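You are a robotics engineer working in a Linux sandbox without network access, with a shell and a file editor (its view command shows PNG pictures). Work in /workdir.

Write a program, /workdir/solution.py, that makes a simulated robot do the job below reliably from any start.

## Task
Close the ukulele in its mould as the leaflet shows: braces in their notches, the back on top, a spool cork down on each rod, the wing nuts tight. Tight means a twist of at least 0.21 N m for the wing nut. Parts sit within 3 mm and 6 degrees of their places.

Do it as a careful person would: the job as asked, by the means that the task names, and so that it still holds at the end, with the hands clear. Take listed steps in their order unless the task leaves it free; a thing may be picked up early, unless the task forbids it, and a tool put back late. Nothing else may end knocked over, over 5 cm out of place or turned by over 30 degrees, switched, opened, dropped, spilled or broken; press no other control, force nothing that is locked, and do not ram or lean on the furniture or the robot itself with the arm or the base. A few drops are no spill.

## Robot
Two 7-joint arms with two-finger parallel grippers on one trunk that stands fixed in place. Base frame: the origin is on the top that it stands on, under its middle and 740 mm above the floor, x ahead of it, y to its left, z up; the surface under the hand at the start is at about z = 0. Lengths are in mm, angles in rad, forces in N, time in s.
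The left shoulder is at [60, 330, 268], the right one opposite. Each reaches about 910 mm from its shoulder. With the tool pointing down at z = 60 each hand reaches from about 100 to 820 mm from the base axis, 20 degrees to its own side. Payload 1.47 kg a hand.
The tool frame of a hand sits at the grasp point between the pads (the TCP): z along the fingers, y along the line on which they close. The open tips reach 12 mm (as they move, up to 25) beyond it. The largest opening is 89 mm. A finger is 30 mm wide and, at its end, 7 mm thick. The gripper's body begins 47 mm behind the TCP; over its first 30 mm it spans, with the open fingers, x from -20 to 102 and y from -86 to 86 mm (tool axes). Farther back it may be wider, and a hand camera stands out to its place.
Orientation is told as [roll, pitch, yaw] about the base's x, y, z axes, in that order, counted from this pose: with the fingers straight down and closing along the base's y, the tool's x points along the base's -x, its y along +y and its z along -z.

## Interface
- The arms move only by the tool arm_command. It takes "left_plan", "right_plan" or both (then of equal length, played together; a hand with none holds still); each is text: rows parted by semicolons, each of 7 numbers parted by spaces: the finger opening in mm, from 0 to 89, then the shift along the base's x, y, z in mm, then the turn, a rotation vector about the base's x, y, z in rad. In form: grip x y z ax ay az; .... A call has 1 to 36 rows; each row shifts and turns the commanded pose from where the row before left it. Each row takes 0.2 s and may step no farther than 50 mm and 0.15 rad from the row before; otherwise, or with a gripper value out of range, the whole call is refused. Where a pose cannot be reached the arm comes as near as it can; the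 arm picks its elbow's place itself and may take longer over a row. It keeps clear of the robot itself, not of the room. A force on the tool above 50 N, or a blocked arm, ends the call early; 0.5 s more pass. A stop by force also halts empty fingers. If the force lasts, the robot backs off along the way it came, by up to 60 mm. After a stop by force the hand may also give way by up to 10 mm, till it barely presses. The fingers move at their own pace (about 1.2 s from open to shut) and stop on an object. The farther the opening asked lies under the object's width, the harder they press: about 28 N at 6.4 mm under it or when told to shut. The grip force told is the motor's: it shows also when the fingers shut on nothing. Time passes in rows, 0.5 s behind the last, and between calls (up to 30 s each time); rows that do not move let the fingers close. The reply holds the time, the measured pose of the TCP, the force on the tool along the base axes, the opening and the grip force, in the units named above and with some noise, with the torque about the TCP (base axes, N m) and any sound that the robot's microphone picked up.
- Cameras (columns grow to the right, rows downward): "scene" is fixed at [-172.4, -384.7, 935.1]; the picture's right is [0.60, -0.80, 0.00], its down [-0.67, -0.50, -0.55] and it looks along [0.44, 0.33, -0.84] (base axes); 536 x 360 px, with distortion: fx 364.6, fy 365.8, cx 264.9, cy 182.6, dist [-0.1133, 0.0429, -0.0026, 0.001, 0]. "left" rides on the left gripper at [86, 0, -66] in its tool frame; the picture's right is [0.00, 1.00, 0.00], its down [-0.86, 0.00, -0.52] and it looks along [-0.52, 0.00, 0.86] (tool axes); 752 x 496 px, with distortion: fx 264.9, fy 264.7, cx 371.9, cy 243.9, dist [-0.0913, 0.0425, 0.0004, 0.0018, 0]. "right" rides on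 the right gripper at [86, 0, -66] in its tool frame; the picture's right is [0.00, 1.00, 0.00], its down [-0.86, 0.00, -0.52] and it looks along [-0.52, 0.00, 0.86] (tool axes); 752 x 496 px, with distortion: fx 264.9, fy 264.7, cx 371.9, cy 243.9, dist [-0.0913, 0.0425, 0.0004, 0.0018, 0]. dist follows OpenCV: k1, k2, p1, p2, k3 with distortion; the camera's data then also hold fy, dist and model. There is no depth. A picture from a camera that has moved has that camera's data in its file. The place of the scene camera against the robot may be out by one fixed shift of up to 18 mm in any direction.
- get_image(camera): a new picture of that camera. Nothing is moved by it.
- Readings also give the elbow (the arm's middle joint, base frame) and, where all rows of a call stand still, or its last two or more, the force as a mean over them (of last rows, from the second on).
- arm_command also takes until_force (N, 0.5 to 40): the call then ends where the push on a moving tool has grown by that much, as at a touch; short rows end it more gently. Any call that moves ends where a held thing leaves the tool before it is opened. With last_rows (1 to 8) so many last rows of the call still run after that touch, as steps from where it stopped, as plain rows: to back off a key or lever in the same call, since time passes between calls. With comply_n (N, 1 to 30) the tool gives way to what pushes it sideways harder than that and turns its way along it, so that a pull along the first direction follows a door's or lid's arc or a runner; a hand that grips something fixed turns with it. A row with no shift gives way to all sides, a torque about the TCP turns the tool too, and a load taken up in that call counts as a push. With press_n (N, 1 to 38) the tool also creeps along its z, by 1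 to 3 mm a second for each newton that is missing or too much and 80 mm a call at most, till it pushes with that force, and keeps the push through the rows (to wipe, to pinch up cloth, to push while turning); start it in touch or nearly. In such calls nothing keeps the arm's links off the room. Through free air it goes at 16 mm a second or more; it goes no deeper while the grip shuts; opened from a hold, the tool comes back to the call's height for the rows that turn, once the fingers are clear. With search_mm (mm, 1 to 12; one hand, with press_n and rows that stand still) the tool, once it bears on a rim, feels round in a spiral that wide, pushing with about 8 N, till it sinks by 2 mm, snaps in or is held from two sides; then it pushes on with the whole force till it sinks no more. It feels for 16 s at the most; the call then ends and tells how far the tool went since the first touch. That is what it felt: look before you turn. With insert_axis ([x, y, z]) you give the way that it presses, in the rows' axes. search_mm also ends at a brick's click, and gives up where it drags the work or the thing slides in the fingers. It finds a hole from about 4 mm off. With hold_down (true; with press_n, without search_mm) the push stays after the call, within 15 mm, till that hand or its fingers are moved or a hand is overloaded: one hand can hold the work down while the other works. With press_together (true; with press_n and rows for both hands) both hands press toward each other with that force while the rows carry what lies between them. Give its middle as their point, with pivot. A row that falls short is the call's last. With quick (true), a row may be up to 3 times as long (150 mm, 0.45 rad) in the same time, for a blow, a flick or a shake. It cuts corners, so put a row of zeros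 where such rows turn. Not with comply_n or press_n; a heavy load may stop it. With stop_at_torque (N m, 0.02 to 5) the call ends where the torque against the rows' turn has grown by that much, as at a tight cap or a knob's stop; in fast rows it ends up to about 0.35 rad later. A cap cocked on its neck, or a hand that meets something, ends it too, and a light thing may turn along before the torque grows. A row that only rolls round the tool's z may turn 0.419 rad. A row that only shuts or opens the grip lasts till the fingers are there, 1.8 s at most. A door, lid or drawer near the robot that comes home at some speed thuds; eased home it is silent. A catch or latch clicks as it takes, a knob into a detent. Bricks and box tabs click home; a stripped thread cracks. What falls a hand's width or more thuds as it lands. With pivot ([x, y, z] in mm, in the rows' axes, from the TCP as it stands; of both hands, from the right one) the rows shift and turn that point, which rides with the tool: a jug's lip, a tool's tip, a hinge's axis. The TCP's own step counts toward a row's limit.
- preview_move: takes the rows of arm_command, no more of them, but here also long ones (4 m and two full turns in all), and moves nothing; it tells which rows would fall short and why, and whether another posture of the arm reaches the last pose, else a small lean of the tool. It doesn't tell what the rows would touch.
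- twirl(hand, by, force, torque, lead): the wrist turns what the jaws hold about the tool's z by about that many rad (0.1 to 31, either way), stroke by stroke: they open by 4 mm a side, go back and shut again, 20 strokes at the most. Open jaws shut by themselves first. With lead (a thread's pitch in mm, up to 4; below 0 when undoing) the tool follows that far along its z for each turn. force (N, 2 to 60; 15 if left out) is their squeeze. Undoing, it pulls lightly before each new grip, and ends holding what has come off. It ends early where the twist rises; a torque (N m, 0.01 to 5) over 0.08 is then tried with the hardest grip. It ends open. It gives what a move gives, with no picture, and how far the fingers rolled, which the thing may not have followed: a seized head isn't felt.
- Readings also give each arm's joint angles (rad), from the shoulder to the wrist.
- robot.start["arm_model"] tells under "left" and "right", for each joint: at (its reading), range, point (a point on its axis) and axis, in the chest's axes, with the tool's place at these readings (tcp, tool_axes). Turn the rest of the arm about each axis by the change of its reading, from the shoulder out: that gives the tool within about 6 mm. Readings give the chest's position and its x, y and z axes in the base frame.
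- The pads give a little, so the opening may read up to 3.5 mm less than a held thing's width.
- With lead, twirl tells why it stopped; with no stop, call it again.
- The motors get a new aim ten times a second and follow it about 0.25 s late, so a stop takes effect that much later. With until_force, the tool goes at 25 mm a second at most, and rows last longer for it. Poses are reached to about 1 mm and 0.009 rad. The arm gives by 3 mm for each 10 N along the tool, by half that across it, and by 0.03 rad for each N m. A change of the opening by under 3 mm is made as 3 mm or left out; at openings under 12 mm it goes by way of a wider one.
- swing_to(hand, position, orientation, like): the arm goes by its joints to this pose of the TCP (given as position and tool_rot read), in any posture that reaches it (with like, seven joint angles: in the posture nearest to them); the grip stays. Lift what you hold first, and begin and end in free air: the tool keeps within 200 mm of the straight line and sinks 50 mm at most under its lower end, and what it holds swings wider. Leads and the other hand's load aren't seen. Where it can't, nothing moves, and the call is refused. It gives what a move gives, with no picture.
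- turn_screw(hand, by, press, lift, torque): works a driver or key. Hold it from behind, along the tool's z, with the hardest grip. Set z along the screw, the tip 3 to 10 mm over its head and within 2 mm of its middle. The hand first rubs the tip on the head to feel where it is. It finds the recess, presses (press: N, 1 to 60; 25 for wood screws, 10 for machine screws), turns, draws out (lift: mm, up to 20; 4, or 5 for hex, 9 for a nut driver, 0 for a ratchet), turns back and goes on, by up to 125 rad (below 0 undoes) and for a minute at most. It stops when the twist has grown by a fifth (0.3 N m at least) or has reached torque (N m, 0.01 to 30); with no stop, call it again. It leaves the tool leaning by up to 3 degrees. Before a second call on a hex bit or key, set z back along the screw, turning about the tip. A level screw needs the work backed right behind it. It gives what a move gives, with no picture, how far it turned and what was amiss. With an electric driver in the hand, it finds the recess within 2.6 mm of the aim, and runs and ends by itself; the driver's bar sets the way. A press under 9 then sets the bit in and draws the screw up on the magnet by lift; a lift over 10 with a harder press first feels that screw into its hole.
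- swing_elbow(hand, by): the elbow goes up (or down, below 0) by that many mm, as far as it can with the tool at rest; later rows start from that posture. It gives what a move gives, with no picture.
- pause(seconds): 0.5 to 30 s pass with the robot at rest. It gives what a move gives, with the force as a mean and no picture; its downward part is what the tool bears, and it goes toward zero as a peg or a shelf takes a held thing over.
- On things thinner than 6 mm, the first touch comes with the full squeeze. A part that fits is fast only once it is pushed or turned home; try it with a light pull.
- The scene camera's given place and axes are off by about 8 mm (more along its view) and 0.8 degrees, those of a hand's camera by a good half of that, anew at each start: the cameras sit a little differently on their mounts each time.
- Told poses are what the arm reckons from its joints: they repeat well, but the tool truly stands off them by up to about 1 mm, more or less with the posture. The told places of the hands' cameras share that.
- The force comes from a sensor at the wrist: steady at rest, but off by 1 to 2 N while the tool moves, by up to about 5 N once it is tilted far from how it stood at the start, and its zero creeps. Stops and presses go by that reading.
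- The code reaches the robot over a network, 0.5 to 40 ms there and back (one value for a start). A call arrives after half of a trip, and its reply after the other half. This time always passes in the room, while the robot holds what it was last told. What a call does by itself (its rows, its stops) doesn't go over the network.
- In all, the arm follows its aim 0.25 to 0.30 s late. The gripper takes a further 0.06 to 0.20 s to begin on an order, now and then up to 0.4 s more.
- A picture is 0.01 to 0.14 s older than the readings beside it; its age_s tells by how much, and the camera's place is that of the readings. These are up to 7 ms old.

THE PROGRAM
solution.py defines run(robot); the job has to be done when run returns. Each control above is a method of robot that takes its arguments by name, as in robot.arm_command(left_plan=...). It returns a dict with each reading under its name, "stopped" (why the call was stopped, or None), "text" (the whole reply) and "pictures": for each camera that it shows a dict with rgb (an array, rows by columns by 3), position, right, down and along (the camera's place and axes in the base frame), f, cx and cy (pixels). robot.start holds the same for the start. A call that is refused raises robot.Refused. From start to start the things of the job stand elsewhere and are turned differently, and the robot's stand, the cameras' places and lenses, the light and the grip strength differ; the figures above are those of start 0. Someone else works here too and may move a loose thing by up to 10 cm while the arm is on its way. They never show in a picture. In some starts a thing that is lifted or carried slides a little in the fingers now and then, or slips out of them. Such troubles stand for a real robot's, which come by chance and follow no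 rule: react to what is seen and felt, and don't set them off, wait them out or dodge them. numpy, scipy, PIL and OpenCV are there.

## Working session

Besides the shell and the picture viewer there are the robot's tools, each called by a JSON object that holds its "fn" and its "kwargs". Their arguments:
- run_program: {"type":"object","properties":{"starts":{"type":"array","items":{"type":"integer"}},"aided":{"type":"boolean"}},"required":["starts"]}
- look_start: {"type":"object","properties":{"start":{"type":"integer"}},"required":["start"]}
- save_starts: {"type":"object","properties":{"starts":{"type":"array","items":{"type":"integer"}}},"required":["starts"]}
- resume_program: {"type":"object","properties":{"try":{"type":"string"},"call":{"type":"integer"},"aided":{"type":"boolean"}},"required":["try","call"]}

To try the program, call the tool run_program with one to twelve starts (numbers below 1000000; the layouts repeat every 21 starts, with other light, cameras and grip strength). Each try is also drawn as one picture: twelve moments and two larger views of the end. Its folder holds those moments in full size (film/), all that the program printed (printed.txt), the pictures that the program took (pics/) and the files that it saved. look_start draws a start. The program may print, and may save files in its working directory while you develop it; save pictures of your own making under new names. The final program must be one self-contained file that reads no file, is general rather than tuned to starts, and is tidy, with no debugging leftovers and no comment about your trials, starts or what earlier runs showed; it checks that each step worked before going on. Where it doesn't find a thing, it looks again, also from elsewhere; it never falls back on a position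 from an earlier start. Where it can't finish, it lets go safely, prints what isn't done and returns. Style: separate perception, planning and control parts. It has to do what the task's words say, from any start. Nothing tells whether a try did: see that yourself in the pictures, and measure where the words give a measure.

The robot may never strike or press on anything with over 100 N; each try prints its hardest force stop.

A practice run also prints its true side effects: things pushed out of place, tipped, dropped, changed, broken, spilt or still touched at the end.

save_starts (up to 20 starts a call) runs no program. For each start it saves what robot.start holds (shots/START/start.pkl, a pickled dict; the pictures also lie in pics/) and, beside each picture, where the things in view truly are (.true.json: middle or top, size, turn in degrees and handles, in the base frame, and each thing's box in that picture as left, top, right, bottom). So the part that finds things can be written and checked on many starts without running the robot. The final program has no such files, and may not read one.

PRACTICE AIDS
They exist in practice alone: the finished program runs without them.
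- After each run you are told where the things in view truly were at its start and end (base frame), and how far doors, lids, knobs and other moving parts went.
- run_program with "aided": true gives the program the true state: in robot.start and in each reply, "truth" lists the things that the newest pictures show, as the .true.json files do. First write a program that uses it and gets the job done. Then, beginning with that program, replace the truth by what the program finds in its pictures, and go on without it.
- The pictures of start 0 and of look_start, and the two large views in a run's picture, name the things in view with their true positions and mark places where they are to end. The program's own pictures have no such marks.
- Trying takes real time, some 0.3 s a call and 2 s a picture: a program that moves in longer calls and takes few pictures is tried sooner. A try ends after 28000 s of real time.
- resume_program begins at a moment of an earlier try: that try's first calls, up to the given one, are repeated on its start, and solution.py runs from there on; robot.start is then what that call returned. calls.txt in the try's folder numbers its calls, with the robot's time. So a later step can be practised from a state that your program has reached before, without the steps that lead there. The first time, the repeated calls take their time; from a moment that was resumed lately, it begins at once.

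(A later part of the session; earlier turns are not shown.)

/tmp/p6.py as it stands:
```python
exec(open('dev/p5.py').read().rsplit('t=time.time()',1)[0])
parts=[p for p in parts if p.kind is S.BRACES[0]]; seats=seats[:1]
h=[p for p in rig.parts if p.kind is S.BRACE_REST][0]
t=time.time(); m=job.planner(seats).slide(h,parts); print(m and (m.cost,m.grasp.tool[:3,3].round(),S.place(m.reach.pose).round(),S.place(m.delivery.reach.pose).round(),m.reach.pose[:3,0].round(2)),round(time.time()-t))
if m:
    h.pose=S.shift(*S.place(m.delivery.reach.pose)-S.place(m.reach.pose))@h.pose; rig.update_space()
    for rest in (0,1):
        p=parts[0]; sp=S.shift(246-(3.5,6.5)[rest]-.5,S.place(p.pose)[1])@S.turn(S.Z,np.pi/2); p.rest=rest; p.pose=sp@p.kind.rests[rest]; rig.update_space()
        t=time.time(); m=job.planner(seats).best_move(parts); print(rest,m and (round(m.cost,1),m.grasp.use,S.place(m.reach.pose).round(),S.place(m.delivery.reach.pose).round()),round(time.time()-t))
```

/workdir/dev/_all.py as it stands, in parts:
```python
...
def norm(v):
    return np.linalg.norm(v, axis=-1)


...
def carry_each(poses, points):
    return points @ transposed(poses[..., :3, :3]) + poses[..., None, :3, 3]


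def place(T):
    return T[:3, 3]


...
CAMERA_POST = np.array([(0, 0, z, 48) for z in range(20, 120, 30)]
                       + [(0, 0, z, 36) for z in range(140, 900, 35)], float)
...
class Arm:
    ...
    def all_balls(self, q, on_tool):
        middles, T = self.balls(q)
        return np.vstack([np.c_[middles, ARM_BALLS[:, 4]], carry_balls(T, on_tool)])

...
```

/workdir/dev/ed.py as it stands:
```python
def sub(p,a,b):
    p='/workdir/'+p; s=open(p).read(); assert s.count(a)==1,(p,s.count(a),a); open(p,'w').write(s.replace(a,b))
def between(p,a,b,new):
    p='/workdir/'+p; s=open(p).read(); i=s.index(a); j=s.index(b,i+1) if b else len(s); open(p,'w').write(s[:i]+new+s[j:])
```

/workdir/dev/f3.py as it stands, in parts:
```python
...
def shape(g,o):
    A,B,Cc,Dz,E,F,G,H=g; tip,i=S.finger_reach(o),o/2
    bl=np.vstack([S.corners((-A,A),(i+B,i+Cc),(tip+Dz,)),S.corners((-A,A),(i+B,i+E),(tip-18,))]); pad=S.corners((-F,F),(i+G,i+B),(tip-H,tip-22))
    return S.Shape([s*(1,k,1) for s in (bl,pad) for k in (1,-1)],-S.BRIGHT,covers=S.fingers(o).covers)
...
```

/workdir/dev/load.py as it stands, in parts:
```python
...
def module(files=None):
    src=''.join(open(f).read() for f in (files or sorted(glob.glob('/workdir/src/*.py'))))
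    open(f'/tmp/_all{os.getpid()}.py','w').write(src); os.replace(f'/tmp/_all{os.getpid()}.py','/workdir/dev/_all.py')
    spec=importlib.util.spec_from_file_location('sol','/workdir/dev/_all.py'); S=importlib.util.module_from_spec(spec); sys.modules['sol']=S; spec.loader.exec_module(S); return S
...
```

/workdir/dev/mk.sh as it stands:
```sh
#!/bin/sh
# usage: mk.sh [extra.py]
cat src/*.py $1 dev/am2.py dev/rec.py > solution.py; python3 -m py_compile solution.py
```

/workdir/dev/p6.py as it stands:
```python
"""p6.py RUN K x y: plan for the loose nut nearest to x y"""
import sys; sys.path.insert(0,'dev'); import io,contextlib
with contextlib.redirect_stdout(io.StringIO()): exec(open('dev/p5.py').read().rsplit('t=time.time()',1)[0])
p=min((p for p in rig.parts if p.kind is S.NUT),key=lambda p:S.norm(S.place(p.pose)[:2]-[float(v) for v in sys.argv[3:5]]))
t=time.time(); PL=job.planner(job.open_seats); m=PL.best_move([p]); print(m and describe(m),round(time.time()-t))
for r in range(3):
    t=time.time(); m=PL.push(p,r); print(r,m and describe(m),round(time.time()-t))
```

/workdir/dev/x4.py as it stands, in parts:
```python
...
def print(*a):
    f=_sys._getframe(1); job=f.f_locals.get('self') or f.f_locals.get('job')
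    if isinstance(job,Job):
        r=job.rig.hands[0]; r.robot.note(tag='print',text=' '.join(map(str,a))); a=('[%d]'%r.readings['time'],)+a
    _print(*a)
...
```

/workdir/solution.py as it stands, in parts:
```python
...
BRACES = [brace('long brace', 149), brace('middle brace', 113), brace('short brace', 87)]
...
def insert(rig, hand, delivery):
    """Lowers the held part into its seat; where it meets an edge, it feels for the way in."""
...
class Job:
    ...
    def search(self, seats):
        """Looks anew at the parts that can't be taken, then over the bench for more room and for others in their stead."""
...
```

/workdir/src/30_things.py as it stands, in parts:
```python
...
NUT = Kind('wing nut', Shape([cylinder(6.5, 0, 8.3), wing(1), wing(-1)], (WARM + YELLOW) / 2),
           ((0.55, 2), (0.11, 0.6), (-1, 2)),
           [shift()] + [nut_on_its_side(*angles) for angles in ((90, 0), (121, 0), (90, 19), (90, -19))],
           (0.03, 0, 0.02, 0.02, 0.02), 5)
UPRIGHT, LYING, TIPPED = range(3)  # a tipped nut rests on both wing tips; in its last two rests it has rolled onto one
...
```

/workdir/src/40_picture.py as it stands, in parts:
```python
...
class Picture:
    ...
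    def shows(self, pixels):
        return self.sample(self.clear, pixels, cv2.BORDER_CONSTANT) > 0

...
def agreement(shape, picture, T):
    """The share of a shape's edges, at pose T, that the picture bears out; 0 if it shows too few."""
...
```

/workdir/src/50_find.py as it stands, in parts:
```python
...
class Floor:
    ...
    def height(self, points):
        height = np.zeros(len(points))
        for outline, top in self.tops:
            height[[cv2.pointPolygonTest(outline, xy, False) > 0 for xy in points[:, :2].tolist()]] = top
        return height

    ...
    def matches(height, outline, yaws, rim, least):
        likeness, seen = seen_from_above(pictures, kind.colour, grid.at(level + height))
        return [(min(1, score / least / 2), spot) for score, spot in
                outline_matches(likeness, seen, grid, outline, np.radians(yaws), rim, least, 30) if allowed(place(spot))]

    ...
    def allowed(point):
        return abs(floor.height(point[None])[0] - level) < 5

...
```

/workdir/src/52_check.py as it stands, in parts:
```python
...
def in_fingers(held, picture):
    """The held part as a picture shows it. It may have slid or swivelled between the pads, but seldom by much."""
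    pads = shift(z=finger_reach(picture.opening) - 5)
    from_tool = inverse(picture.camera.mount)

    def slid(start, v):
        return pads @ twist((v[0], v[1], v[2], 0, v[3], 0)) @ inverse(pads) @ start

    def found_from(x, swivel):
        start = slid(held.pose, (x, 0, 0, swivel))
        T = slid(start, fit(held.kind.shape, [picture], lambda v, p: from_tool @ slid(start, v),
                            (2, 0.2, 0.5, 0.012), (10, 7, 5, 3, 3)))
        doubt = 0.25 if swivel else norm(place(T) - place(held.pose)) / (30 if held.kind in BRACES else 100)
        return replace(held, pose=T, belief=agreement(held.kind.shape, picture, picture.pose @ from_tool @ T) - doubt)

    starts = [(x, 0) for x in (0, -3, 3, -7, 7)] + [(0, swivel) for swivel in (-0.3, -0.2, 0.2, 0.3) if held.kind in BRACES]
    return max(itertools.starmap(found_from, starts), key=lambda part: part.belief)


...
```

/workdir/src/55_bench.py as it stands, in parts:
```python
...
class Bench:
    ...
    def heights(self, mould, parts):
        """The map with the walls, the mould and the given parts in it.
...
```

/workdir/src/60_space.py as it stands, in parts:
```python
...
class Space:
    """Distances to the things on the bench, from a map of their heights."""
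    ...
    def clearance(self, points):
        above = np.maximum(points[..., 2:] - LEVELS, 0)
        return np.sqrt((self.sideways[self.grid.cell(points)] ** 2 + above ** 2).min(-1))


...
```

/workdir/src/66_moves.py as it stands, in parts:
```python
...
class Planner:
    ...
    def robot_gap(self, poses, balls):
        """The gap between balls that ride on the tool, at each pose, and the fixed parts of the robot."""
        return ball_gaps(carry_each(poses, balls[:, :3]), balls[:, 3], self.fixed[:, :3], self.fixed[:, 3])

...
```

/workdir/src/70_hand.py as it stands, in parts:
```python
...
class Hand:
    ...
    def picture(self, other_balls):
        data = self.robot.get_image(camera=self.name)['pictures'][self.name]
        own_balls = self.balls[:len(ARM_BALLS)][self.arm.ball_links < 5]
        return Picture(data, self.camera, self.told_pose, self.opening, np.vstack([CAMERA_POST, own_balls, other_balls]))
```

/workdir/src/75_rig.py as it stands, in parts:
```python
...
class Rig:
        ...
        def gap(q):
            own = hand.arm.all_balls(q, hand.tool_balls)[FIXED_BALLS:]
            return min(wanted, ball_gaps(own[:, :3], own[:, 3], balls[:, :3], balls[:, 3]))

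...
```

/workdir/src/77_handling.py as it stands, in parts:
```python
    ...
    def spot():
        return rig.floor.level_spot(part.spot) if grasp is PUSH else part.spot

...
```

{"fn": "run_program", "kwargs": {"starts": [22,64,85,106,127,148], "aided": true}}

```text
start 22: the program ran to its end; ended at 272 s after 135 calls; force stops 0; side effects: none; picture: runs/038_start22/film.png
truly, at the start (base frame, mm): middle brace middle [110.0, 109.0, 7.0], turned 23.0 degrees; short brace middle [163.0, 69.0, 7.0], turned 1.0 degrees; long brace middle [240.0, 24.0, 9.0], turned 179.0 degrees; ukulele back middle [405.0, 278.0, 13.0], turned 171.0 degrees; clamp spool middle [49.0, -186.0, 9.0], turned 135.0 degrees; clamp spool middle [206.0, -261.0, 9.0], turned -95.0 degrees; clamp spool middle [541.0, -328.0, 9.0], turned -19.0 degrees; clamp spool middle [365.0, -160.0, 9.0], turned 11.0 degrees; wing nut middle [298.0, -254.0, 7.0], turned -57.0 degrees; wing nut middle [443.0, -133.0, 7.0], turned 117.0 degrees; wing nut middle [403.0, -229.0, 7.0], turned -162.0 degrees; wing nut middle [285.0, -138.0, 7.0], turned 132.0 degrees; wing nut middle [458.0, -208.0, 7.0], turned -123.0 degrees; rectifier valve middle [418.0, -339.0, 57.0], turned -90.0 degrees; power valve middle [333.0, -339.0, 49.0], turned -90.0 degrees; small valve middle [418.0, -393.0, 43.0], turned -90.0 degrees
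truly, at the end (base frame, mm): middle brace middle [110.0, 109.0, 7.0], turned 23.0 degrees; short brace middle [163.0, 69.0, 7.0], turned 1.0 degrees; long brace middle [357.0, -19.0, 63.0], turned -90.0 degrees; ukulele back middle [405.0, 278.0, 13.0], turned 171.0 degrees; clamp spool middle [49.0, -186.0, 9.0], turned 135.0 degrees; clamp spool middle [206.0, -261.0, 9.0], turned -95.0 degrees; clamp spool middle [541.0, -328.0, 9.0], turned -19.0 degrees; clamp spool middle [127.0, -244.0, 9.0], turned -2.0 degrees; clamp spool middle [365.0, -160.0, 9.0], turned 11.0 degrees; wing nut middle [298.0, -254.0, 7.0], turned -57.0 degrees; wing nut middle [443.0, -133.0, 7.0], turned 117.0 degrees; wing nut middle [403.0, -229.0, 7.0], turned -162.0 degrees; wing nut middle [285.0, -138.0, 7.0], turned 132.0 degrees; wing nut middle [458.0, -208.0, 7.0], turned -123.0 degrees; rectifier valve middle [418.0, -339.0, 57.0], turned -90.0 degrees; small valve middle [418.0, -393.0, 43.0], turned -90.0 degrees
[272] The ukulele is closed and clamped.
real s 425 cpu 46

start 64: the program ran to its end; ended at 270 s after 139 calls; force stops 0; side effects: none; picture: runs/038_start64/film.png
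truly, at the start (base frame, mm): middle brace middle [110.0, 109.0, 7.0], turned 23.0 degrees; short brace middle [163.0, 69.0, 7.0], turned 1.0 degrees; long brace middle [240.0, 24.0, 9.0], turned 179.0 degrees; ukulele back middle [405.0, 278.0, 13.0], turned 171.0 degrees; clamp spool middle [49.0, -186.0, 9.0], turned 135.0 degrees; clamp spool middle [206.0, -261.0, 9.0], turned -95.0 degrees; clamp spool middle [541.0, -328.0, 9.0], turned -19.0 degrees; clamp spool middle [127.0, -244.0, 9.0], turned -2.0 degrees; clamp spool middle [365.0, -160.0, 9.0], turned 11.0 degrees; wing nut middle [298.0, -254.0, 7.0], turned -57.0 degrees; wing nut middle [443.0, -133.0, 7.0], turned 117.0 degrees; wing nut middle [403.0, -229.0, 7.0], turned -162.0 degrees; wing nut middle [285.0, -138.0, 7.0], turned 132.0 degrees; wing nut middle [458.0, -208.0, 7.0], turned -123.0 degrees; rectifier valve middle [418.0, -339.0, 57.0], turned -90.0 degrees; power valve middle [333.0, -339.0, 49.0], turned -90.0 degrees
truly, at the end (base frame, mm): middle brace middle [110.0, 109.0, 7.0], turned 23.0 degrees; short brace middle [163.0, 69.0, 7.0], turned 1.0 degrees; long brace middle [359.0, -19.0, 63.0], turned -90.0 degrees; ukulele back middle [405.0, 278.0, 13.0], turned 171.0 degrees; clamp spool middle [49.0, -186.0, 9.0], turned 135.0 degrees; clamp spool middle [206.0, -261.0, 9.0], turned -95.0 degrees; clamp spool middle [541.0, -328.0, 9.0], turned -19.0 degrees; clamp spool middle [127.0, -244.0, 9.0], turned -2.0 degrees; clamp spool middle [365.0, -160.0, 9.0], turned 11.0 degrees; wing nut middle [298.0, -254.0, 7.0], turned -57.0 degrees; wing nut middle [443.0, -133.0, 7.0], turned 117.0 degrees; wing nut middle [403.0, -229.0, 7.0], turned -162.0 degrees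; wing nut middle [285.0, -138.0, 7.0], turned 132.0 degrees; wing nut middle [458.0, -208.0, 7.0], turned -123.0 degrees; rectifier valve middle [418.0, -339.0, 57.0], turned -90.0 degrees; small valve middle [418.0, -393.0, 43.0], turned -90.0 degrees
[270] The ukulele is closed and clamped.
real s 412 cpu 46

start 85: the program ran to its end; ended at 264 s after 134 calls; force stops 0; side effects: none; picture: runs/038_start85/film.png
truly, at the start (base frame, mm): middle brace middle [110.0, 109.0, 7.0], turned 23.0 degrees; short brace middle [163.0, 69.0, 7.0], turned 1.0 degrees; long brace middle [240.0, 24.0, 9.0], turned 179.0 degrees; ukulele back middle [405.0, 278.0, 13.0], turned 171.0 degrees; clamp spool middle [49.0, -186.0, 9.0], turned 135.0 degrees; clamp spool middle [206.0, -261.0, 9.0], turned -95.0 degrees; clamp spool middle [541.0, -328.0, 9.0], turned -19.0 degrees; clamp spool middle [127.0, -244.0, 9.0], turned -2.0 degrees; clamp spool middle [365.0, -160.0, 9.0], turned 11.0 degrees; wing nut middle [298.0, -254.0, 7.0], turned -57.0 degrees; wing nut middle [443.0, -133.0, 7.0], turned 117.0 degrees; wing nut middle [403.0, -229.0, 7.0], turned -162.0 degrees; wing nut middle [285.0, -138.0, 7.0], turned 132.0 degrees; wing nut middle [458.0, -208.0, 7.0], turned -123.0 degrees; ukulele leaflet middle [601.0, -64.0, 133.0], turned -88.0 degrees; power valve middle [333.0, -339.0, 49.0], turned -90.0 degrees
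truly, at the end (base frame, mm): middle brace middle [110.0, 109.0, 7.0], turned 23.0 degrees; short brace middle [163.0, 69.0, 7.0], turned 1.0 degrees; long brace middle [358.0, -20.0, 63.0], turned 90.0 degrees; ukulele back middle [405.0, 278.0, 13.0], turned 171.0 degrees; clamp spool middle [49.0, -186.0, 9.0], turned 135.0 degrees; clamp spool middle [206.0, -261.0, 9.0], turned -95.0 degrees; clamp spool middle [541.0, -328.0, 9.0], turned -19.0 degrees; clamp spool middle [127.0, -244.0, 9.0], turned -2.0 degrees; clamp spool middle [365.0, -160.0, 9.0], turned 11.0 degrees; wing nut middle [298.0, -254.0, 7.0], turned -57.0 degrees; wing nut middle [443.0, -133.0, 7.0], turned 117.0 degrees; wing nut middle [403.0, -229.0, 7.0], turned -162.0 degrees; wing nut middle [285.0, -138.0, 7.0], turned 132.0 degrees; wing nut middle [458.0, -208.0, 7.0], turned -123.0 degrees; rectifier valve middle [418.0, -339.0, 57.0], turned -90.0 degrees; small valve middle [418.0, -393.0, 43.0], turned -90.0 degrees
[263] The ukulele is closed and clamped.
real s 396 cpu 46

start 106: the program ran to its end; ended at 275 s after 130 calls; force stops 0; side effects: none; picture: runs/038_start106/film.png
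truly, at the start (base frame, mm): middle brace middle [110.0, 109.0, 7.0], turned 23.0 degrees; short brace middle [163.0, 69.0, 7.0], turned 1.0 degrees; long brace middle [240.0, 24.0, 9.0], turned 179.0 degrees; ukulele back middle [405.0, 278.0, 13.0], turned 171.0 degrees; clamp spool middle [49.0, -186.0, 9.0], turned 135.0 degrees; clamp spool middle [206.0, -261.0, 9.0], turned -95.0 degrees; clamp spool middle [541.0, -328.0, 9.0], turned -19.0 degrees; clamp spool middle [127.0, -244.0, 9.0], turned -2.0 degrees; clamp spool middle [365.0, -160.0, 9.0], turned 11.0 degrees; wing nut middle [298.0, -254.0, 7.0], turned -57.0 degrees; wing nut middle [443.0, -133.0, 7.0], turned 117.0 degrees; wing nut middle [403.0, -229.0, 7.0], turned -162.0 degrees; wing nut middle [285.0, -138.0, 7.0], turned 132.0 degrees; wing nut middle [458.0, -208.0, 7.0], turned -123.0 degrees; ukulele leaflet middle [601.0, -64.0, 133.0], turned -88.0 degrees; brace rest middle [216.0, 63.0, 4.0], turned -86.0 degrees
truly, at the end (base frame, mm): middle brace middle [110.0, 109.0, 7.0], turned 23.0 degrees; short brace middle [163.0, 69.0, 7.0], turned 1.0 degrees; long brace middle [358.0, -20.0, 63.0], turned -90.0 degrees; ukulele back middle [405.0, 278.0, 13.0], turned 171.0 degrees; clamp spool middle [49.0, -186.0, 9.0], turned 135.0 degrees; clamp spool middle [206.0, -261.0, 9.0], turned -95.0 degrees; clamp spool middle [541.0, -328.0, 9.0], turned -19.0 degrees; clamp spool middle [127.0, -244.0, 9.0], turned -2.0 degrees; clamp spool middle [365.0, -160.0, 9.0], turned 11.0 degrees; wing nut middle [298.0, -254.0, 7.0], turned -57.0 degrees; wing nut middle [443.0, -133.0, 7.0], turned 117.0 degrees; wing nut middle [403.0, -229.0, 7.0], turned -162.0 degrees; wing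 nut middle [285.0, -138.0, 7.0], turned 132.0 degrees; wing nut middle [458.0, -208.0, 7.0], turned -123.0 degrees; rectifier valve middle [418.0, -339.0, 57.0], turned -90.0 degrees; small valve middle [418.0, -393.0, 43.0], turned -90.0 degrees
[274] The ukulele is closed and clamped.
real s 432 cpu 45

start 127: the program ran to its end; ended at 268 s after 132 calls; force stops 0; side effects: none; picture: runs/038_start127/film.png
truly, at the start (base frame, mm): middle brace middle [110.0, 109.0, 7.0], turned 23.0 degrees; short brace middle [163.0, 69.0, 7.0], turned 1.0 degrees; long brace middle [240.0, 24.0, 9.0], turned 179.0 degrees; ukulele back middle [405.0, 278.0, 13.0], turned 171.0 degrees; clamp spool middle [206.0, -261.0, 9.0], turned -95.0 degrees; clamp spool middle [541.0, -328.0, 9.0], turned -19.0 degrees; clamp spool middle [127.0, -244.0, 9.0], turned -2.0 degrees; clamp spool middle [365.0, -160.0, 9.0], turned 11.0 degrees; wing nut middle [298.0, -254.0, 7.0], turned -57.0 degrees; wing nut middle [443.0, -133.0, 7.0], turned 117.0 degrees; wing nut middle [403.0, -229.0, 7.0], turned -162.0 degrees; wing nut middle [285.0, -138.0, 7.0], turned 132.0 degrees; wing nut middle [458.0, -208.0, 7.0], turned -123.0 degrees; ukulele leaflet middle [601.0, -64.0, 133.0], turned -88.0 degrees; brace rest middle [216.0, 63.0, 4.0], turned -86.0 degrees; power valve middle [333.0, -339.0, 49.0], turned -90.0 degrees
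truly, at the end (base frame, mm): middle brace middle [110.0, 109.0, 7.0], turned 23.0 degrees; short brace middle [163.0, 69.0, 7.0], turned 1.0 degrees; long brace middle [359.0, -20.0, 63.0], turned 90.0 degrees; ukulele back middle [405.0, 278.0, 13.0], turned 171.0 degrees; clamp spool middle [49.0, -186.0, 9.0], turned 135.0 degrees; clamp spool middle [206.0, -261.0, 9.0], turned -95.0 degrees; clamp spool middle [541.0, -328.0, 9.0], turned -19.0 degrees; clamp spool middle [127.0, -244.0, 9.0], turned -2.0 degrees; clamp spool middle [365.0, -160.0, 9.0], turned 11.0 degrees; wing nut middle [298.0, -254.0, 7.0], turned -57.0 degrees; wing nut middle [443.0, -133.0, 7.0], turned 117.0 degrees; wing nut middle [403.0, -229.0, 7.0], turned -162.0 degrees; wing nut middle [285.0, -138.0, 7.0], turned 132.0 degrees; wing nut middle [458.0, -208.0, 7.0], turned -123.0 degrees; rectifier valve middle [418.0, -339.0, 57.0], turned -90.0 degrees; small valve middle [418.0, -393.0, 43.0], turned -90.0 degrees
[267] The ukulele is closed and clamped.
real s 421 cpu 46

start 148: the program ran to its end; ended at 266 s after 138 calls; force stops 0; side effects: none; picture: runs/038_start148/film.png
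truly, at the start (base frame, mm): middle brace middle [110.0, 109.0, 7.0], turned 23.0 degrees; short brace middle [163.0, 69.0, 7.0], turned 1.0 degrees; long brace middle [240.0, 24.0, 9.0], turned 179.0 degrees; ukulele back middle [405.0, 278.0, 13.0], turned 171.0 degrees; clamp spool middle [49.0, -186.0, 9.0], turned 135.0 degrees; clamp spool middle [206.0, -261.0, 9.0], turned -95.0 degrees; clamp spool middle [541.0, -328.0, 9.0], turned -19.0 degrees; clamp spool middle [127.0, -244.0, 9.0], turned -2.0 degrees; clamp spool middle [365.0, -160.0, 9.0], turned 11.0 degrees; wing nut middle [298.0, -254.0, 7.0], turned -57.0 degrees; wing nut middle [443.0, -133.0, 7.0], turned 117.0 degrees; wing nut middle [403.0, -229.0, 7.0], turned -162.0 degrees; wing nut middle [285.0, -138.0, 7.0], turned 132.0 degrees; wing nut middle [458.0, -208.0, 7.0], turned -123.0 degrees; rectifier valve middle [418.0, -339.0, 57.0], turned -90.0 degrees; power valve middle [333.0, -339.0, 49.0], turned -90.0 degrees
truly, at the end (base frame, mm): middle brace middle [110.0, 109.0, 7.0], turned 23.0 degrees; short brace middle [163.0, 69.0, 7.0], turned 1.0 degrees; long brace middle [358.0, -20.0, 63.0], turned -90.0 degrees; ukulele back middle [405.0, 278.0, 13.0], turned 171.0 degrees; clamp spool middle [49.0, -186.0, 9.0], turned 135.0 degrees; clamp spool middle [206.0, -261.0, 9.0], turned -95.0 degrees; clamp spool middle [541.0, -328.0, 9.0], turned -19.0 degrees; clamp spool middle [127.0, -244.0, 9.0], turned -2.0 degrees; clamp spool middle [365.0, -160.0, 9.0], turned 11.0 degrees; wing nut middle [298.0, -254.0, 7.0], turned -57.0 degrees; wing nut middle [443.0, -133.0, 7.0], turned 117.0 degrees; wing nut middle [403.0, -229.0, 7.0], turned -162.0 degrees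; wing nut middle [285.0, -138.0, 7.0], turned 132.0 degrees; wing nut middle [458.0, -208.0, 7.0], turned -123.0 degrees; brace rest middle [184.0, 60.0, 4.0], turned -86.0 degrees; rectifier valve middle [418.0, -339.0, 57.0], turned -90.0 degrees
[265] The ukulele is closed and clamped.
real s 386 cpu 42
```

```bash
cd /workdir; export OMP_NUM_THREADS=1 OPENBLAS_NUM_THREADS=1; cp -r src bak/src_038; sh dev/mk.sh dev/x4.py; timeout 500 python3 dev/dry.py 24 2>&1 | tail -4 | cut -c1-200; cat src/*.py > solution.py; python3 - <<'EOF'
import ast,re,collections
s=open('solution.py').read(); t=ast.parse(s)
names=collections.Counter(re.findall(r'[A-Za-z_]\w*',s))
for n in ast.walk(t):
    if isinstance(n,(ast.FunctionDef,ast.ClassDef)) and names[n.name]<2 and not n.name.startswith('__'): print('unused',n.name)
    if isinstance(n,ast.Name) and isinstance(n.ctx,ast.Store) and names[n.id]<2: print('unused name',n.id)
print(len(s.splitlines()),max(map(len,s.splitlines())),sum(len(l)>130 for l in s.splitlines()))
print([l for l in s.splitlines() if re.search(r'truth|note\(|open\(|pickle|debug|TODO',l)])
EOF
grep -n "print(" solution.py
```

```text
calls 475 pics 64 26 s
30072
2705 132 3
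[]
2678:                    print(f'Trying again: {trouble}')
2691:                print(f'Trying again: {trouble}')
2703:        print(f'Giving up: {trouble}')
2705:    print('Not in place: ' + ', '.join(left) if left else 'The ukulele is closed and clamped.')
```

```bash
cd /workdir; awk 'length>128 {print FILENAME":"FNR": "$0}' src/*.py; awk 'length>120' src/*.py | wc -l
```

```text
src/30_things.py:56:                   + [(np.array([(-18, a, 0), (-18, b, 0), (18, b, 0), (18, a, 0)]), RIM) for a, b in ((100, 116), (-116, -106))])
src/64_grasps.py:80:                 add('seat' if abs(x) < 15 else 'carry', x, 0, low, (0, math.pi), upright + leaning, 7, (17, 9), cost + abs(x) / 30)
src/64_grasps.py:127:             ((quarter, 15, 7), (-quarter, 15, 7), (0, 7, 15), (math.pi, 7, 15)), (0, 0.45, -0.45, 0.67, -0.67, 0.87, -0.87), leans):
src/66_moves.py:288:         """The best few ways out for which the fingers have room: the part as it will lie, and the tool's paths with their costs."""
src/66_moves.py:298:                 paths = [(costs[i] + self.tightness(steps @ stances[i], 0, space).max() + norm(offset) / 150, steps @ stances[i])
35
```

```bash
cd /workdir; awk 'length>120 {print FILENAME":"FNR": "$0}' src/*.py | cut -c5-
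```

```text
30_things.py:56:                   + [(np.array([(-18, a, 0), (-18, b, 0), (18, b, 0), (18, a, 0)]), RIM) for a, b in ((100, 116), (-116, -106))])
40_picture.py:81:         """The same picture with what some blocks cover of that level counted as hidden. Each is an outline and a height."""
50_find.py:94:     """The mat and the flat tops over it, from the lowest up, and the blocks on it; each is an outline with its height."""
50_find.py:178:     lines = [spot @ turn(Z, yaw) @ shift(0, side) for yaw in np.radians((-3, -1.5, 0, 1.5, 3)) for side in (-1.5, 0, 1.5)]
50_find.py:194:                 outline_matches(likeness, seen, grid, outline, np.radians(yaws), rim, least, 30) if allowed(place(spot))]
50_find.py:198:         bars = [brace_at(spot, pictures, level + 12, BRACES, 0.5) for _, spot in matches(12, bar, range(0, 180, 4), 9, 0.25)]
50_find.py:217:                and agreement(part.kind.shape, picture, part.pose) > 0.35 for picture in best_views(pictures, part.points, 5))
52_check.py:62:     starts = [(x, 0) for x in (0, -3, 3, -7, 7)] + [(0, swivel) for swivel in (-0.3, -0.2, 0.2, 0.3) if held.kind in BRACES]
52_check.py:76:     return picture.shows(pixels).all() and light.min() > np.median(light) - 0.6 and agreement(part.kind.shape, picture, T) > 0.3
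55_bench.py:108:     tops = [carry(part.pose, points)[:, 2].max() for points in shape.solids + shape.covers + [l for l, _ in shape.lines]]
60_space.py:50:             (np.minimum(self.space.clearance(middles[..., moving, :]), middles[..., moving, 2]) - radii[moving]).min(-1),
60_space.py:116:             q = np.vstack([q0, q1, q[(self.gap(q, balls) > self.SWING_MARGIN + 10) & (x > -150) & (z > 130 + 40 * caution)
62_views.py:29:         views += [((x / 2, y / 2, 0), (x, y, 300), yaw) for x, y in ((130, 150), (-160, 150), (-160, -170), (130, -170))]
64_grasps.py:48:         found.append(Grasp(inverse(lying) @ tool, 32.6, opening, abs(pitch) + 0.3 * rank, 'stand', 3.5 * (rest == TIPPED)))
64_grasps.py:53:     """The ways to take a spool by its rim so that the tool can turn it from its top onto its edge, or on onto its cork."""
64_grasps.py:80:                 add('seat' if abs(x) < 15 else 'carry', x, 0, low, (0, math.pi), upright + leaning, 7, (17, 9), cost + abs(x) / 30)
64_grasps.py:110:                 add('carry', x, y, 1.3, (yaw,), upright + leaning if slack else any_pitch + (-0.7, 1.05), width, (14, 9),
64_grasps.py:127:             ((quarter, 15, 7), (-quarter, 15, 7), (0, 7, 15), (math.pi, 7, 15)), (0, 0.45, -0.45, 0.67, -0.67, 0.87, -0.87), leans):
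66_moves.py:71:         self.guards = np.array([(*mover.arm.points[0, :2] + (x, 0), *size) for mover in movers for x, *size in FOOT_GUARD])
66_moves.py:110:         tips = 5 if turning else ((space or self.space).clearance(carry_each(poses, blades[:, :3])) - blades[:, 3]).min(-1)
66_moves.py:111:         return (np.interp(np.minimum(gap(poses, body), self.robot_gap(poses, body) - 6), (-2, 6, 25), (5, 1.5, 0), left=np.inf)
66_moves.py:206:                 ways = [(T @ g.tool)[:3, 2] * (1, np.sign(m.arm.points[0, 1]), 1) for g, m in ((grasp, mover), (taken, other))]
66_moves.py:208:                     cost = spot[2] / 200 + abs(spot[1]) / 200 + np.maximum(60 - self.space.clearance(spot * (1, 1, 0)), 0) / 60
66_moves.py:219:             beside = Mover(other.arm, other.joints, self.space, mover.arm.all_balls(offer.joints, tool_balls(grasp.width)))
66_moves.py:242:         uses = ({'seat'} if not relays else {'stand', 'pass'} if relays == 1 and part.rest else {'seat', 'carry', 'pass'})
66_moves.py:265:         """Shifts that may get a part out of a narrow place, best first, each with the direction in which the fingers face.
66_moves.py:279:         """Whether a part stays over the mat as it slides, and comes no closer to anything than is safe or than it is."""
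66_moves.py:288:         """The best few ways out for which the fingers have room: the part as it will lie, and the tool's paths with their costs."""
66_moves.py:298:                 paths = [(costs[i] + self.tightness(steps @ stances[i], 0, space).max() + norm(offset) / 150, steps @ stances[i])
66_moves.py:331:                 options += [(cost + self.distrust(mover, path[1:2])[0], (mover, holder, grasp, path)) for mover in self.movers]
70_hand.py:154:         return Picture(data, self.camera, self.told_pose, self.opening, np.vstack([CAMERA_POST, own_balls, other_balls]))
75_rig.py:26:         return Space(self.bench.grid, self.bench.heights(self.mould, [part for part in self.parts if part is not left_out]))
77_handling.py:25:     """Learns from a picture how the part sits in the fingers, which hide a nut; tells whether it shows about as grasped."""
80_job.py:46:             if seat.kind is NUT and part.rest == UPRIGHT and norm(place(part.pose) - place(self.rig.mould @ seat.pose)) < 8:
80_job.py:88:         """Looks anew at the parts that can't be taken, then over the bench for more room and for others in their stead."""
```

```bash
cd /workdir; cat src/*.py > /tmp/before.py; sed -n 48,52p src/60_space.py; sed -n 116,117p src/60_space.py; sed -n 126,127p src/64_grasps.py; sed -n 265,268p src/66_moves.py; cat > /tmp/e5.py <<'EOF'
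import glob,re
def brk(f,at,ind=None,new=None):
    """break the long line containing `at` just before it"""
    p='/workdir/src/'+f; L=open(p).read().split('\n'); c=[i for i,l in enumerate(L) if len(l)>120 and at in l]; assert len(c)==1,(f,at,c)
    i=c[0]; l=L[i]
    if new is not None: L[i]=l.replace(at,new)
    else:
        j=l.index(at); head=l[:j].rstrip()
        if ind is None:
            st=[]
            for k,ch in enumerate(head):
                if ch in '([{': st.append(k)
                elif ch in ')]}' and st: st.pop()
            ind=st[-1]+1 if st else len(l)-len(l.lstrip())
        L[i:i+1]=[head,' '*ind+l[j:]]
    open(p,'w').write('\n'.join(L))
brk('30_things.py','for a, b in ((100')
brk('40_picture.py','The same picture with what some blocks cover of that level counted as hidden. Each is an outline and a height.',new='The same picture, counting as hidden what some blocks (outlines with heights) cover of that level.')
brk('50_find.py','from the lowest up, and the blocks on it; each is an outline with its height.',new='from the lowest up, and the blocks on it; each is an outline and a height.')
brk('50_find.py','for yaw in np.radians((-3')
brk('50_find.py','if allowed(place(spot))')
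brk('50_find.py','for _, spot in matches(12')
brk('50_find.py','for picture in best_views')
brk('52_check.py','for swivel in (-0.3')
brk('52_check.py','picture.shows(pixels).all() and light.min() > np.median(light) - 0.6 and agreement(part.kind.shape, picture, T) > 0.3',new='(picture.shows(pixels).all() and light.min() > np.median(light) - 0.6\n            and agreement(part.kind.shape, picture, T) > 0.3)')
brk('55_bench.py','for points in shape.solids + shape.covers + [l for l, _ in shape.lines]]',new='\n            for points in shape.solids + shape.covers + [line for line, _ in shape.lines]]')
brk('60_space.py','- radii[moving]')
brk('60_space.py','& (z > 130')
brk('62_views.py','for x, y in ((130')
brk('64_grasps.py',"'stand', 3.5 *")
brk('64_grasps.py','The ways to take a spool by its rim so that the tool can turn it from its top onto its edge, or on onto its cork.',new='The ways to take a spool by its rim, to turn it from its top onto its edge or from there onto its cork.')
brk('64_grasps.py','cost + abs(x) / 30')
brk('64_grasps.py','width, (14, 9),')
brk('64_grasps.py','(0, 0.45, -0.45')
brk('66_moves.py','for mover in movers for x')
brk('66_moves.py','tips = 5 if turning else ((space or self.space).clearance(carry_each(poses, blades[:, :3])) - blades[:, 3]).min(-1)',new='space = space or self.space\n        tips = 5 if turning else (space.clearance(carry_each(poses, blades[:, :3])) - blades[:, 3]).min(-1)')
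brk('66_moves.py','return (np.interp(np.minimum(gap(poses, body), self.robot_gap(poses, body) - 6), ',new='room = np.minimum(gap(poses, body), self.robot_gap(poses, body) - 6)\n        return (np.interp(room, ')
brk('66_moves.py','for g, m in ((grasp')
brk('66_moves.py','cost = spot[2] / 200 + abs(spot[1]) / 200 + np.maximum(60 - self.space.clearance(spot * (1, 1, 0)), 0) / 60',new='room = self.space.clearance(spot * (1, 1, 0))\n                    cost = spot[2] / 200 + abs(spot[1]) / 200 + np.maximum(60 - room, 0) / 60')
brk('66_moves.py','mover.arm.all_balls(offer')
brk('66_moves.py',"else {'seat', 'carry', 'pass'}")
brk('66_moves.py','Shifts that may get a part out of a narrow place, best first, each with the direction in which the fingers face.',new='Shifts that may get a part out of a narrow place, best first, each with the way that the fingers face.')
brk('66_moves.py','and comes no closer to anything than is safe or than it is.',new='and gets no closer to anything than is safe or it is.')
brk('66_moves.py',"The best few ways out for which the fingers have room: the part as it will lie, and the tool's paths with their costs.",new="The best few ways out with room for the fingers: the part as it will lie, and the tool's costs and paths.")
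brk('66_moves.py','steps @ stances[i])')
brk('66_moves.py','for mover in self.movers]')
brk('70_hand.py','np.vstack([CAMERA_POST')
brk('75_rig.py','return Space(self.bench.grid, self.bench.heights(self.mould, [part for part in self.parts if part is not left_out]))',new='others = [part for part in self.parts if part is not left_out]\n        return Space(self.bench.grid, self.bench.heights(self.mould, others))')
brk('77_handling.py','Learns from a picture how the part sits in the fingers, which hide a nut; tells whether it shows about as grasped.',new='Sees how the part sits in the fingers, which hide a nut; tells whether it shows about as it was grasped.')
brk('80_job.py','if seat.kind is NUT and part.rest == UPRIGHT and norm(place(part.pose) - place(self.rig.mould @ seat.pose)) < 8:',new='on_rod = norm(place(part.pose) - place(self.rig.mould @ seat.pose)) < 8\n            if seat.kind is NUT and part.rest == UPRIGHT and on_rod:')
brk('80_job.py',"Looks anew at the parts that can't be taken, then over the bench for more room and for others in their stead.",new="Looks anew at the parts that can't be taken, then over the bench for more room and for other parts.")
for p in glob.glob('/workdir/src/*.py'):
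    s=open(p).read(); open(p,'w').write(re.sub(r' +\n','\n',s))
EOF
python3 /tmp/e5.py; cat src/*.py > /tmp/after.py; awk 'length>120' /tmp/after.py; diff /tmp/before.py /tmp/after.py | grep '^>' | cut -c3-
```

```text
        front = np.concatenate([middles[..., high, :], tool], -2)
        return np.min([
            (np.minimum(self.space.clearance(middles[..., moving, :]), middles[..., moving, 2]) - radii[moving]).min(-1),
            ball_gaps(everything, np.r_[radii[moving], balls[:, 3]], self.others[:, :3], self.others[:, 3]),
            ball_gaps(front, np.r_[radii[high], balls[:, 3]], middles[..., low, :], radii[low]),
            q = np.vstack([q0, q1, q[(self.gap(q, balls) > self.SWING_MARGIN + 10) & (x > -150) & (z > 130 + 40 * caution)
                                     & (z < 650)]])
    for (yaw, wide, deep), aside, (low, lean) in itertools.product(
            ((quarter, 15, 7), (-quarter, 15, 7), (0, 7, 15), (math.pi, 7, 15)), (0, 0.45, -0.45, 0.67, -0.67, 0.87, -0.87), leans):
        """Shifts that may get a part out of a narrow place, best first, each with the direction in which the fingers face.

        A brace goes along itself or along the board's edge, or a little to a side; other parts toward open room."""
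        if part.kind not in BRACES:
                  + [(np.array([(-18, a, 0), (-18, b, 0), (18, b, 0), (18, a, 0)]), RIM)
                     for a, b in ((100, 116), (-116, -106))])
        """The same picture, counting as hidden what some blocks (outlines with heights) cover of that level."""
    """The mat and the flat tops over it, from the lowest up, and the blocks on it; each is an outline and a height."""
    lines = [spot @ turn(Z, yaw) @ shift(0, side)
             for yaw in np.radians((-3, -1.5, 0, 1.5, 3)) for side in (-1.5, 0, 1.5)]
                outline_matches(likeness, seen, grid, outline, np.radians(yaws), rim, least, 30)
                if allowed(place(spot))]
        bars = [brace_at(spot, pictures, level + 12, BRACES, 0.5)
                for _, spot in matches(12, bar, range(0, 180, 4), 9, 0.25)]
               and agreement(part.kind.shape, picture, part.pose) > 0.35
               for picture in best_views(pictures, part.points, 5))
    starts = [(x, 0) for x in (0, -3, 3, -7, 7)] + [(0, swivel)
                                                    for swivel in (-0.3, -0.2, 0.2, 0.3) if held.kind in BRACES]
    return (picture.shows(pixels).all() and light.min() > np.median(light) - 0.6
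            and agreement(part.kind.shape, picture, T) > 0.3)
    tops = [carry(part.pose, points)[:, 2].max()
            for points in shape.solids + shape.covers + [line for line, _ in shape.lines]]
            (np.minimum(self.space.clearance(middles[..., moving, :]), middles[..., moving, 2])
             - radii[moving]).min(-1),
            q = np.vstack([q0, q1, q[(self.gap(q, balls) > self.SWING_MARGIN + 10) & (x > -150)
                                     & (z > 130 + 40 * caution)
        views += [((x / 2, y / 2, 0), (x, y, 300), yaw)
                  for x, y in ((130, 150), (-160, 150), (-160, -170), (130, -170))]
        found.append(Grasp(inverse(lying) @ tool, 32.6, opening, abs(pitch) + 0.3 * rank,
                           'stand', 3.5 * (rest == TIPPED)))
    """The ways to take a spool by its rim, to turn it from its top onto its edge or from there onto its cork."""
                add('seat' if abs(x) < 15 else 'carry', x, 0, low, (0, math.pi), upright + leaning, 7, (17, 9),
                    cost + abs(x) / 30)
                add('carry', x, y, 1.3, (yaw,), upright + leaning if slack else any_pitch + (-0.7, 1.05),
                    width, (14, 9),
            ((quarter, 15, 7), (-quarter, 15, 7), (0, 7, 15), (math.pi, 7, 15)),
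            (0, 0.45, -0.45, 0.67, -0.67, 0.87, -0.87), leans):
        self.guards = np.array([(*mover.arm.points[0, :2] + (x, 0), *size)
                                for mover in movers for x, *size in FOOT_GUARD])
        space = space or self.space
        tips = 5 if turning else (space.clearance(carry_each(poses, blades[:, :3])) - blades[:, 3]).min(-1)
        room = np.minimum(gap(poses, body), self.robot_gap(poses, body) - 6)
        return (np.interp(room, (-2, 6, 25), (5, 1.5, 0), left=np.inf)
                ways = [(T @ g.tool)[:3, 2] * (1, np.sign(m.arm.points[0, 1]), 1)
                        for g, m in ((grasp, mover), (taken, other))]
                    room = self.space.clearance(spot * (1, 1, 0))
                    cost = spot[2] / 200 + abs(spot[1]) / 200 + np.maximum(60 - room, 0) / 60
            beside = Mover(other.arm, other.joints, self.space,
                           mover.arm.all_balls(offer.joints, tool_balls(grasp.width)))
        uses = ({'seat'} if not relays else {'stand', 'pass'} if relays == 1 and part.rest
                else {'seat', 'carry', 'pass'})
        """Shifts that may get a part out of a narrow place, best first, each with the way that the fingers face.
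        """Whether a part stays over the mat as it slides, and gets no closer to anything than is safe or it is."""
        """The best few ways out with room for the fingers: the part as it will lie, and the tool's costs and paths."""
                paths = [(costs[i] + self.tightness(steps @ stances[i], 0, space).max() + norm(offset) / 150,
                          steps @ stances[i])
                options += [(cost + self.distrust(mover, path[1:2])[0], (mover, holder, grasp, path))
                            for mover in self.movers]
        return Picture(data, self.camera, self.told_pose, self.opening,
                       np.vstack([CAMERA_POST, own_balls, other_balls]))
        others = [part for part in self.parts if part is not left_out]
        return Space(self.bench.grid, self.bench.heights(self.mould, others))
    """Sees how the part sits in the fingers, which hide a nut; tells whether it shows about as it was grasped."""
            on_rod = norm(place(part.pose) - place(self.rig.mould @ seat.pose)) < 8
            if seat.kind is NUT and part.rest == UPRIGHT and on_rod:
        """Looks anew at the parts that can't be taken, then over the bench for more room and for other parts."""
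```

```bash
cd /workdir; export OMP_NUM_THREADS=1 OPENBLAS_NUM_THREADS=1; cat > /tmp/e6.py <<'EOF'
import sys; sys.path.insert(0,'/workdir/dev')
from ed import *
between('src/52_check.py','    starts = [(x, 0) for x','    return max(itertools.starmap','''    swivels = (-0.3, -0.2, 0.2, 0.3) if held.kind in BRACES else ()
    starts = [(x, 0) for x in (0, -3, 3, -7, 7)] + [(0, swivel) for swivel in swivels]
''')
sub('src/60_space.py','''(z > 130 + 40 * caution)
                                     & (z < 650)''','''(z > 130 + 40 * caution) & (z < 650)''')
sub('src/64_grasps.py','''                    width, (14, 9),
                    0.2 +''','''                    width, (14, 9), 0.2 +''')
sub('src/66_moves.py','as it slides, and gets no closer to anything than is safe or it is.','as it slides, without coming too close to anything.')
EOF
python3 /tmp/e6.py; sh dev/mk.sh dev/x4.py; timeout 500 python3 dev/dry.py 24 2>&1 | tail -3 | cut -c1-200; python3 /tmp/p6.py 036_start190 2 2>&1 | tail -2 | cut -c1-200; cat src/*.py > solution.py; python3 -m py_compile solution.py; awk 'length>120' solution.py; md5sum solution.py; cp solution.py bak/final_039.py
```

```text
calls 475 pics 64 27 s
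30072
                     ~~~~~~~~~~~~~~~~~~~~~~~~^^^^^^^^^
TypeError: Planner.slide() missing 1 required positional argument: 'far'
7ff4b419fb6263389a35910ee5cc3e80  solution.py
```

```bash
cd /workdir; export OMP_NUM_THREADS=1 OPENBLAS_NUM_THREADS=1; sed -i 's/slide(h,parts)/slide(h,parts,32)/' /tmp/p6.py; python3 /tmp/p6.py 036_start190 2 2>&1 | tail -3 | cut -c1-200; md5sum solution.py; free -m | head -2
```

```text
(np.float64(2.8498819956576984), array([114.,   0.,  26.]), array([208., 176.,  26.]), array([176., 174.,  26.]), array([-0.06,  1.  ,  0.  ])) 0
0 (np.float64(13.0), 'push', array([226., 157.,  26.]), array([226., -43.,  26.])) 2
1 (np.float64(20.1), 'push', array([226., -24.,  26.]), array([226., 106.,  26.])) 6
7ff4b419fb6263389a35910ee5cc3e80  solution.py
               total        used        free      shared  buff/cache   available
Mem:            3984         361        3273          13         612        3622
```

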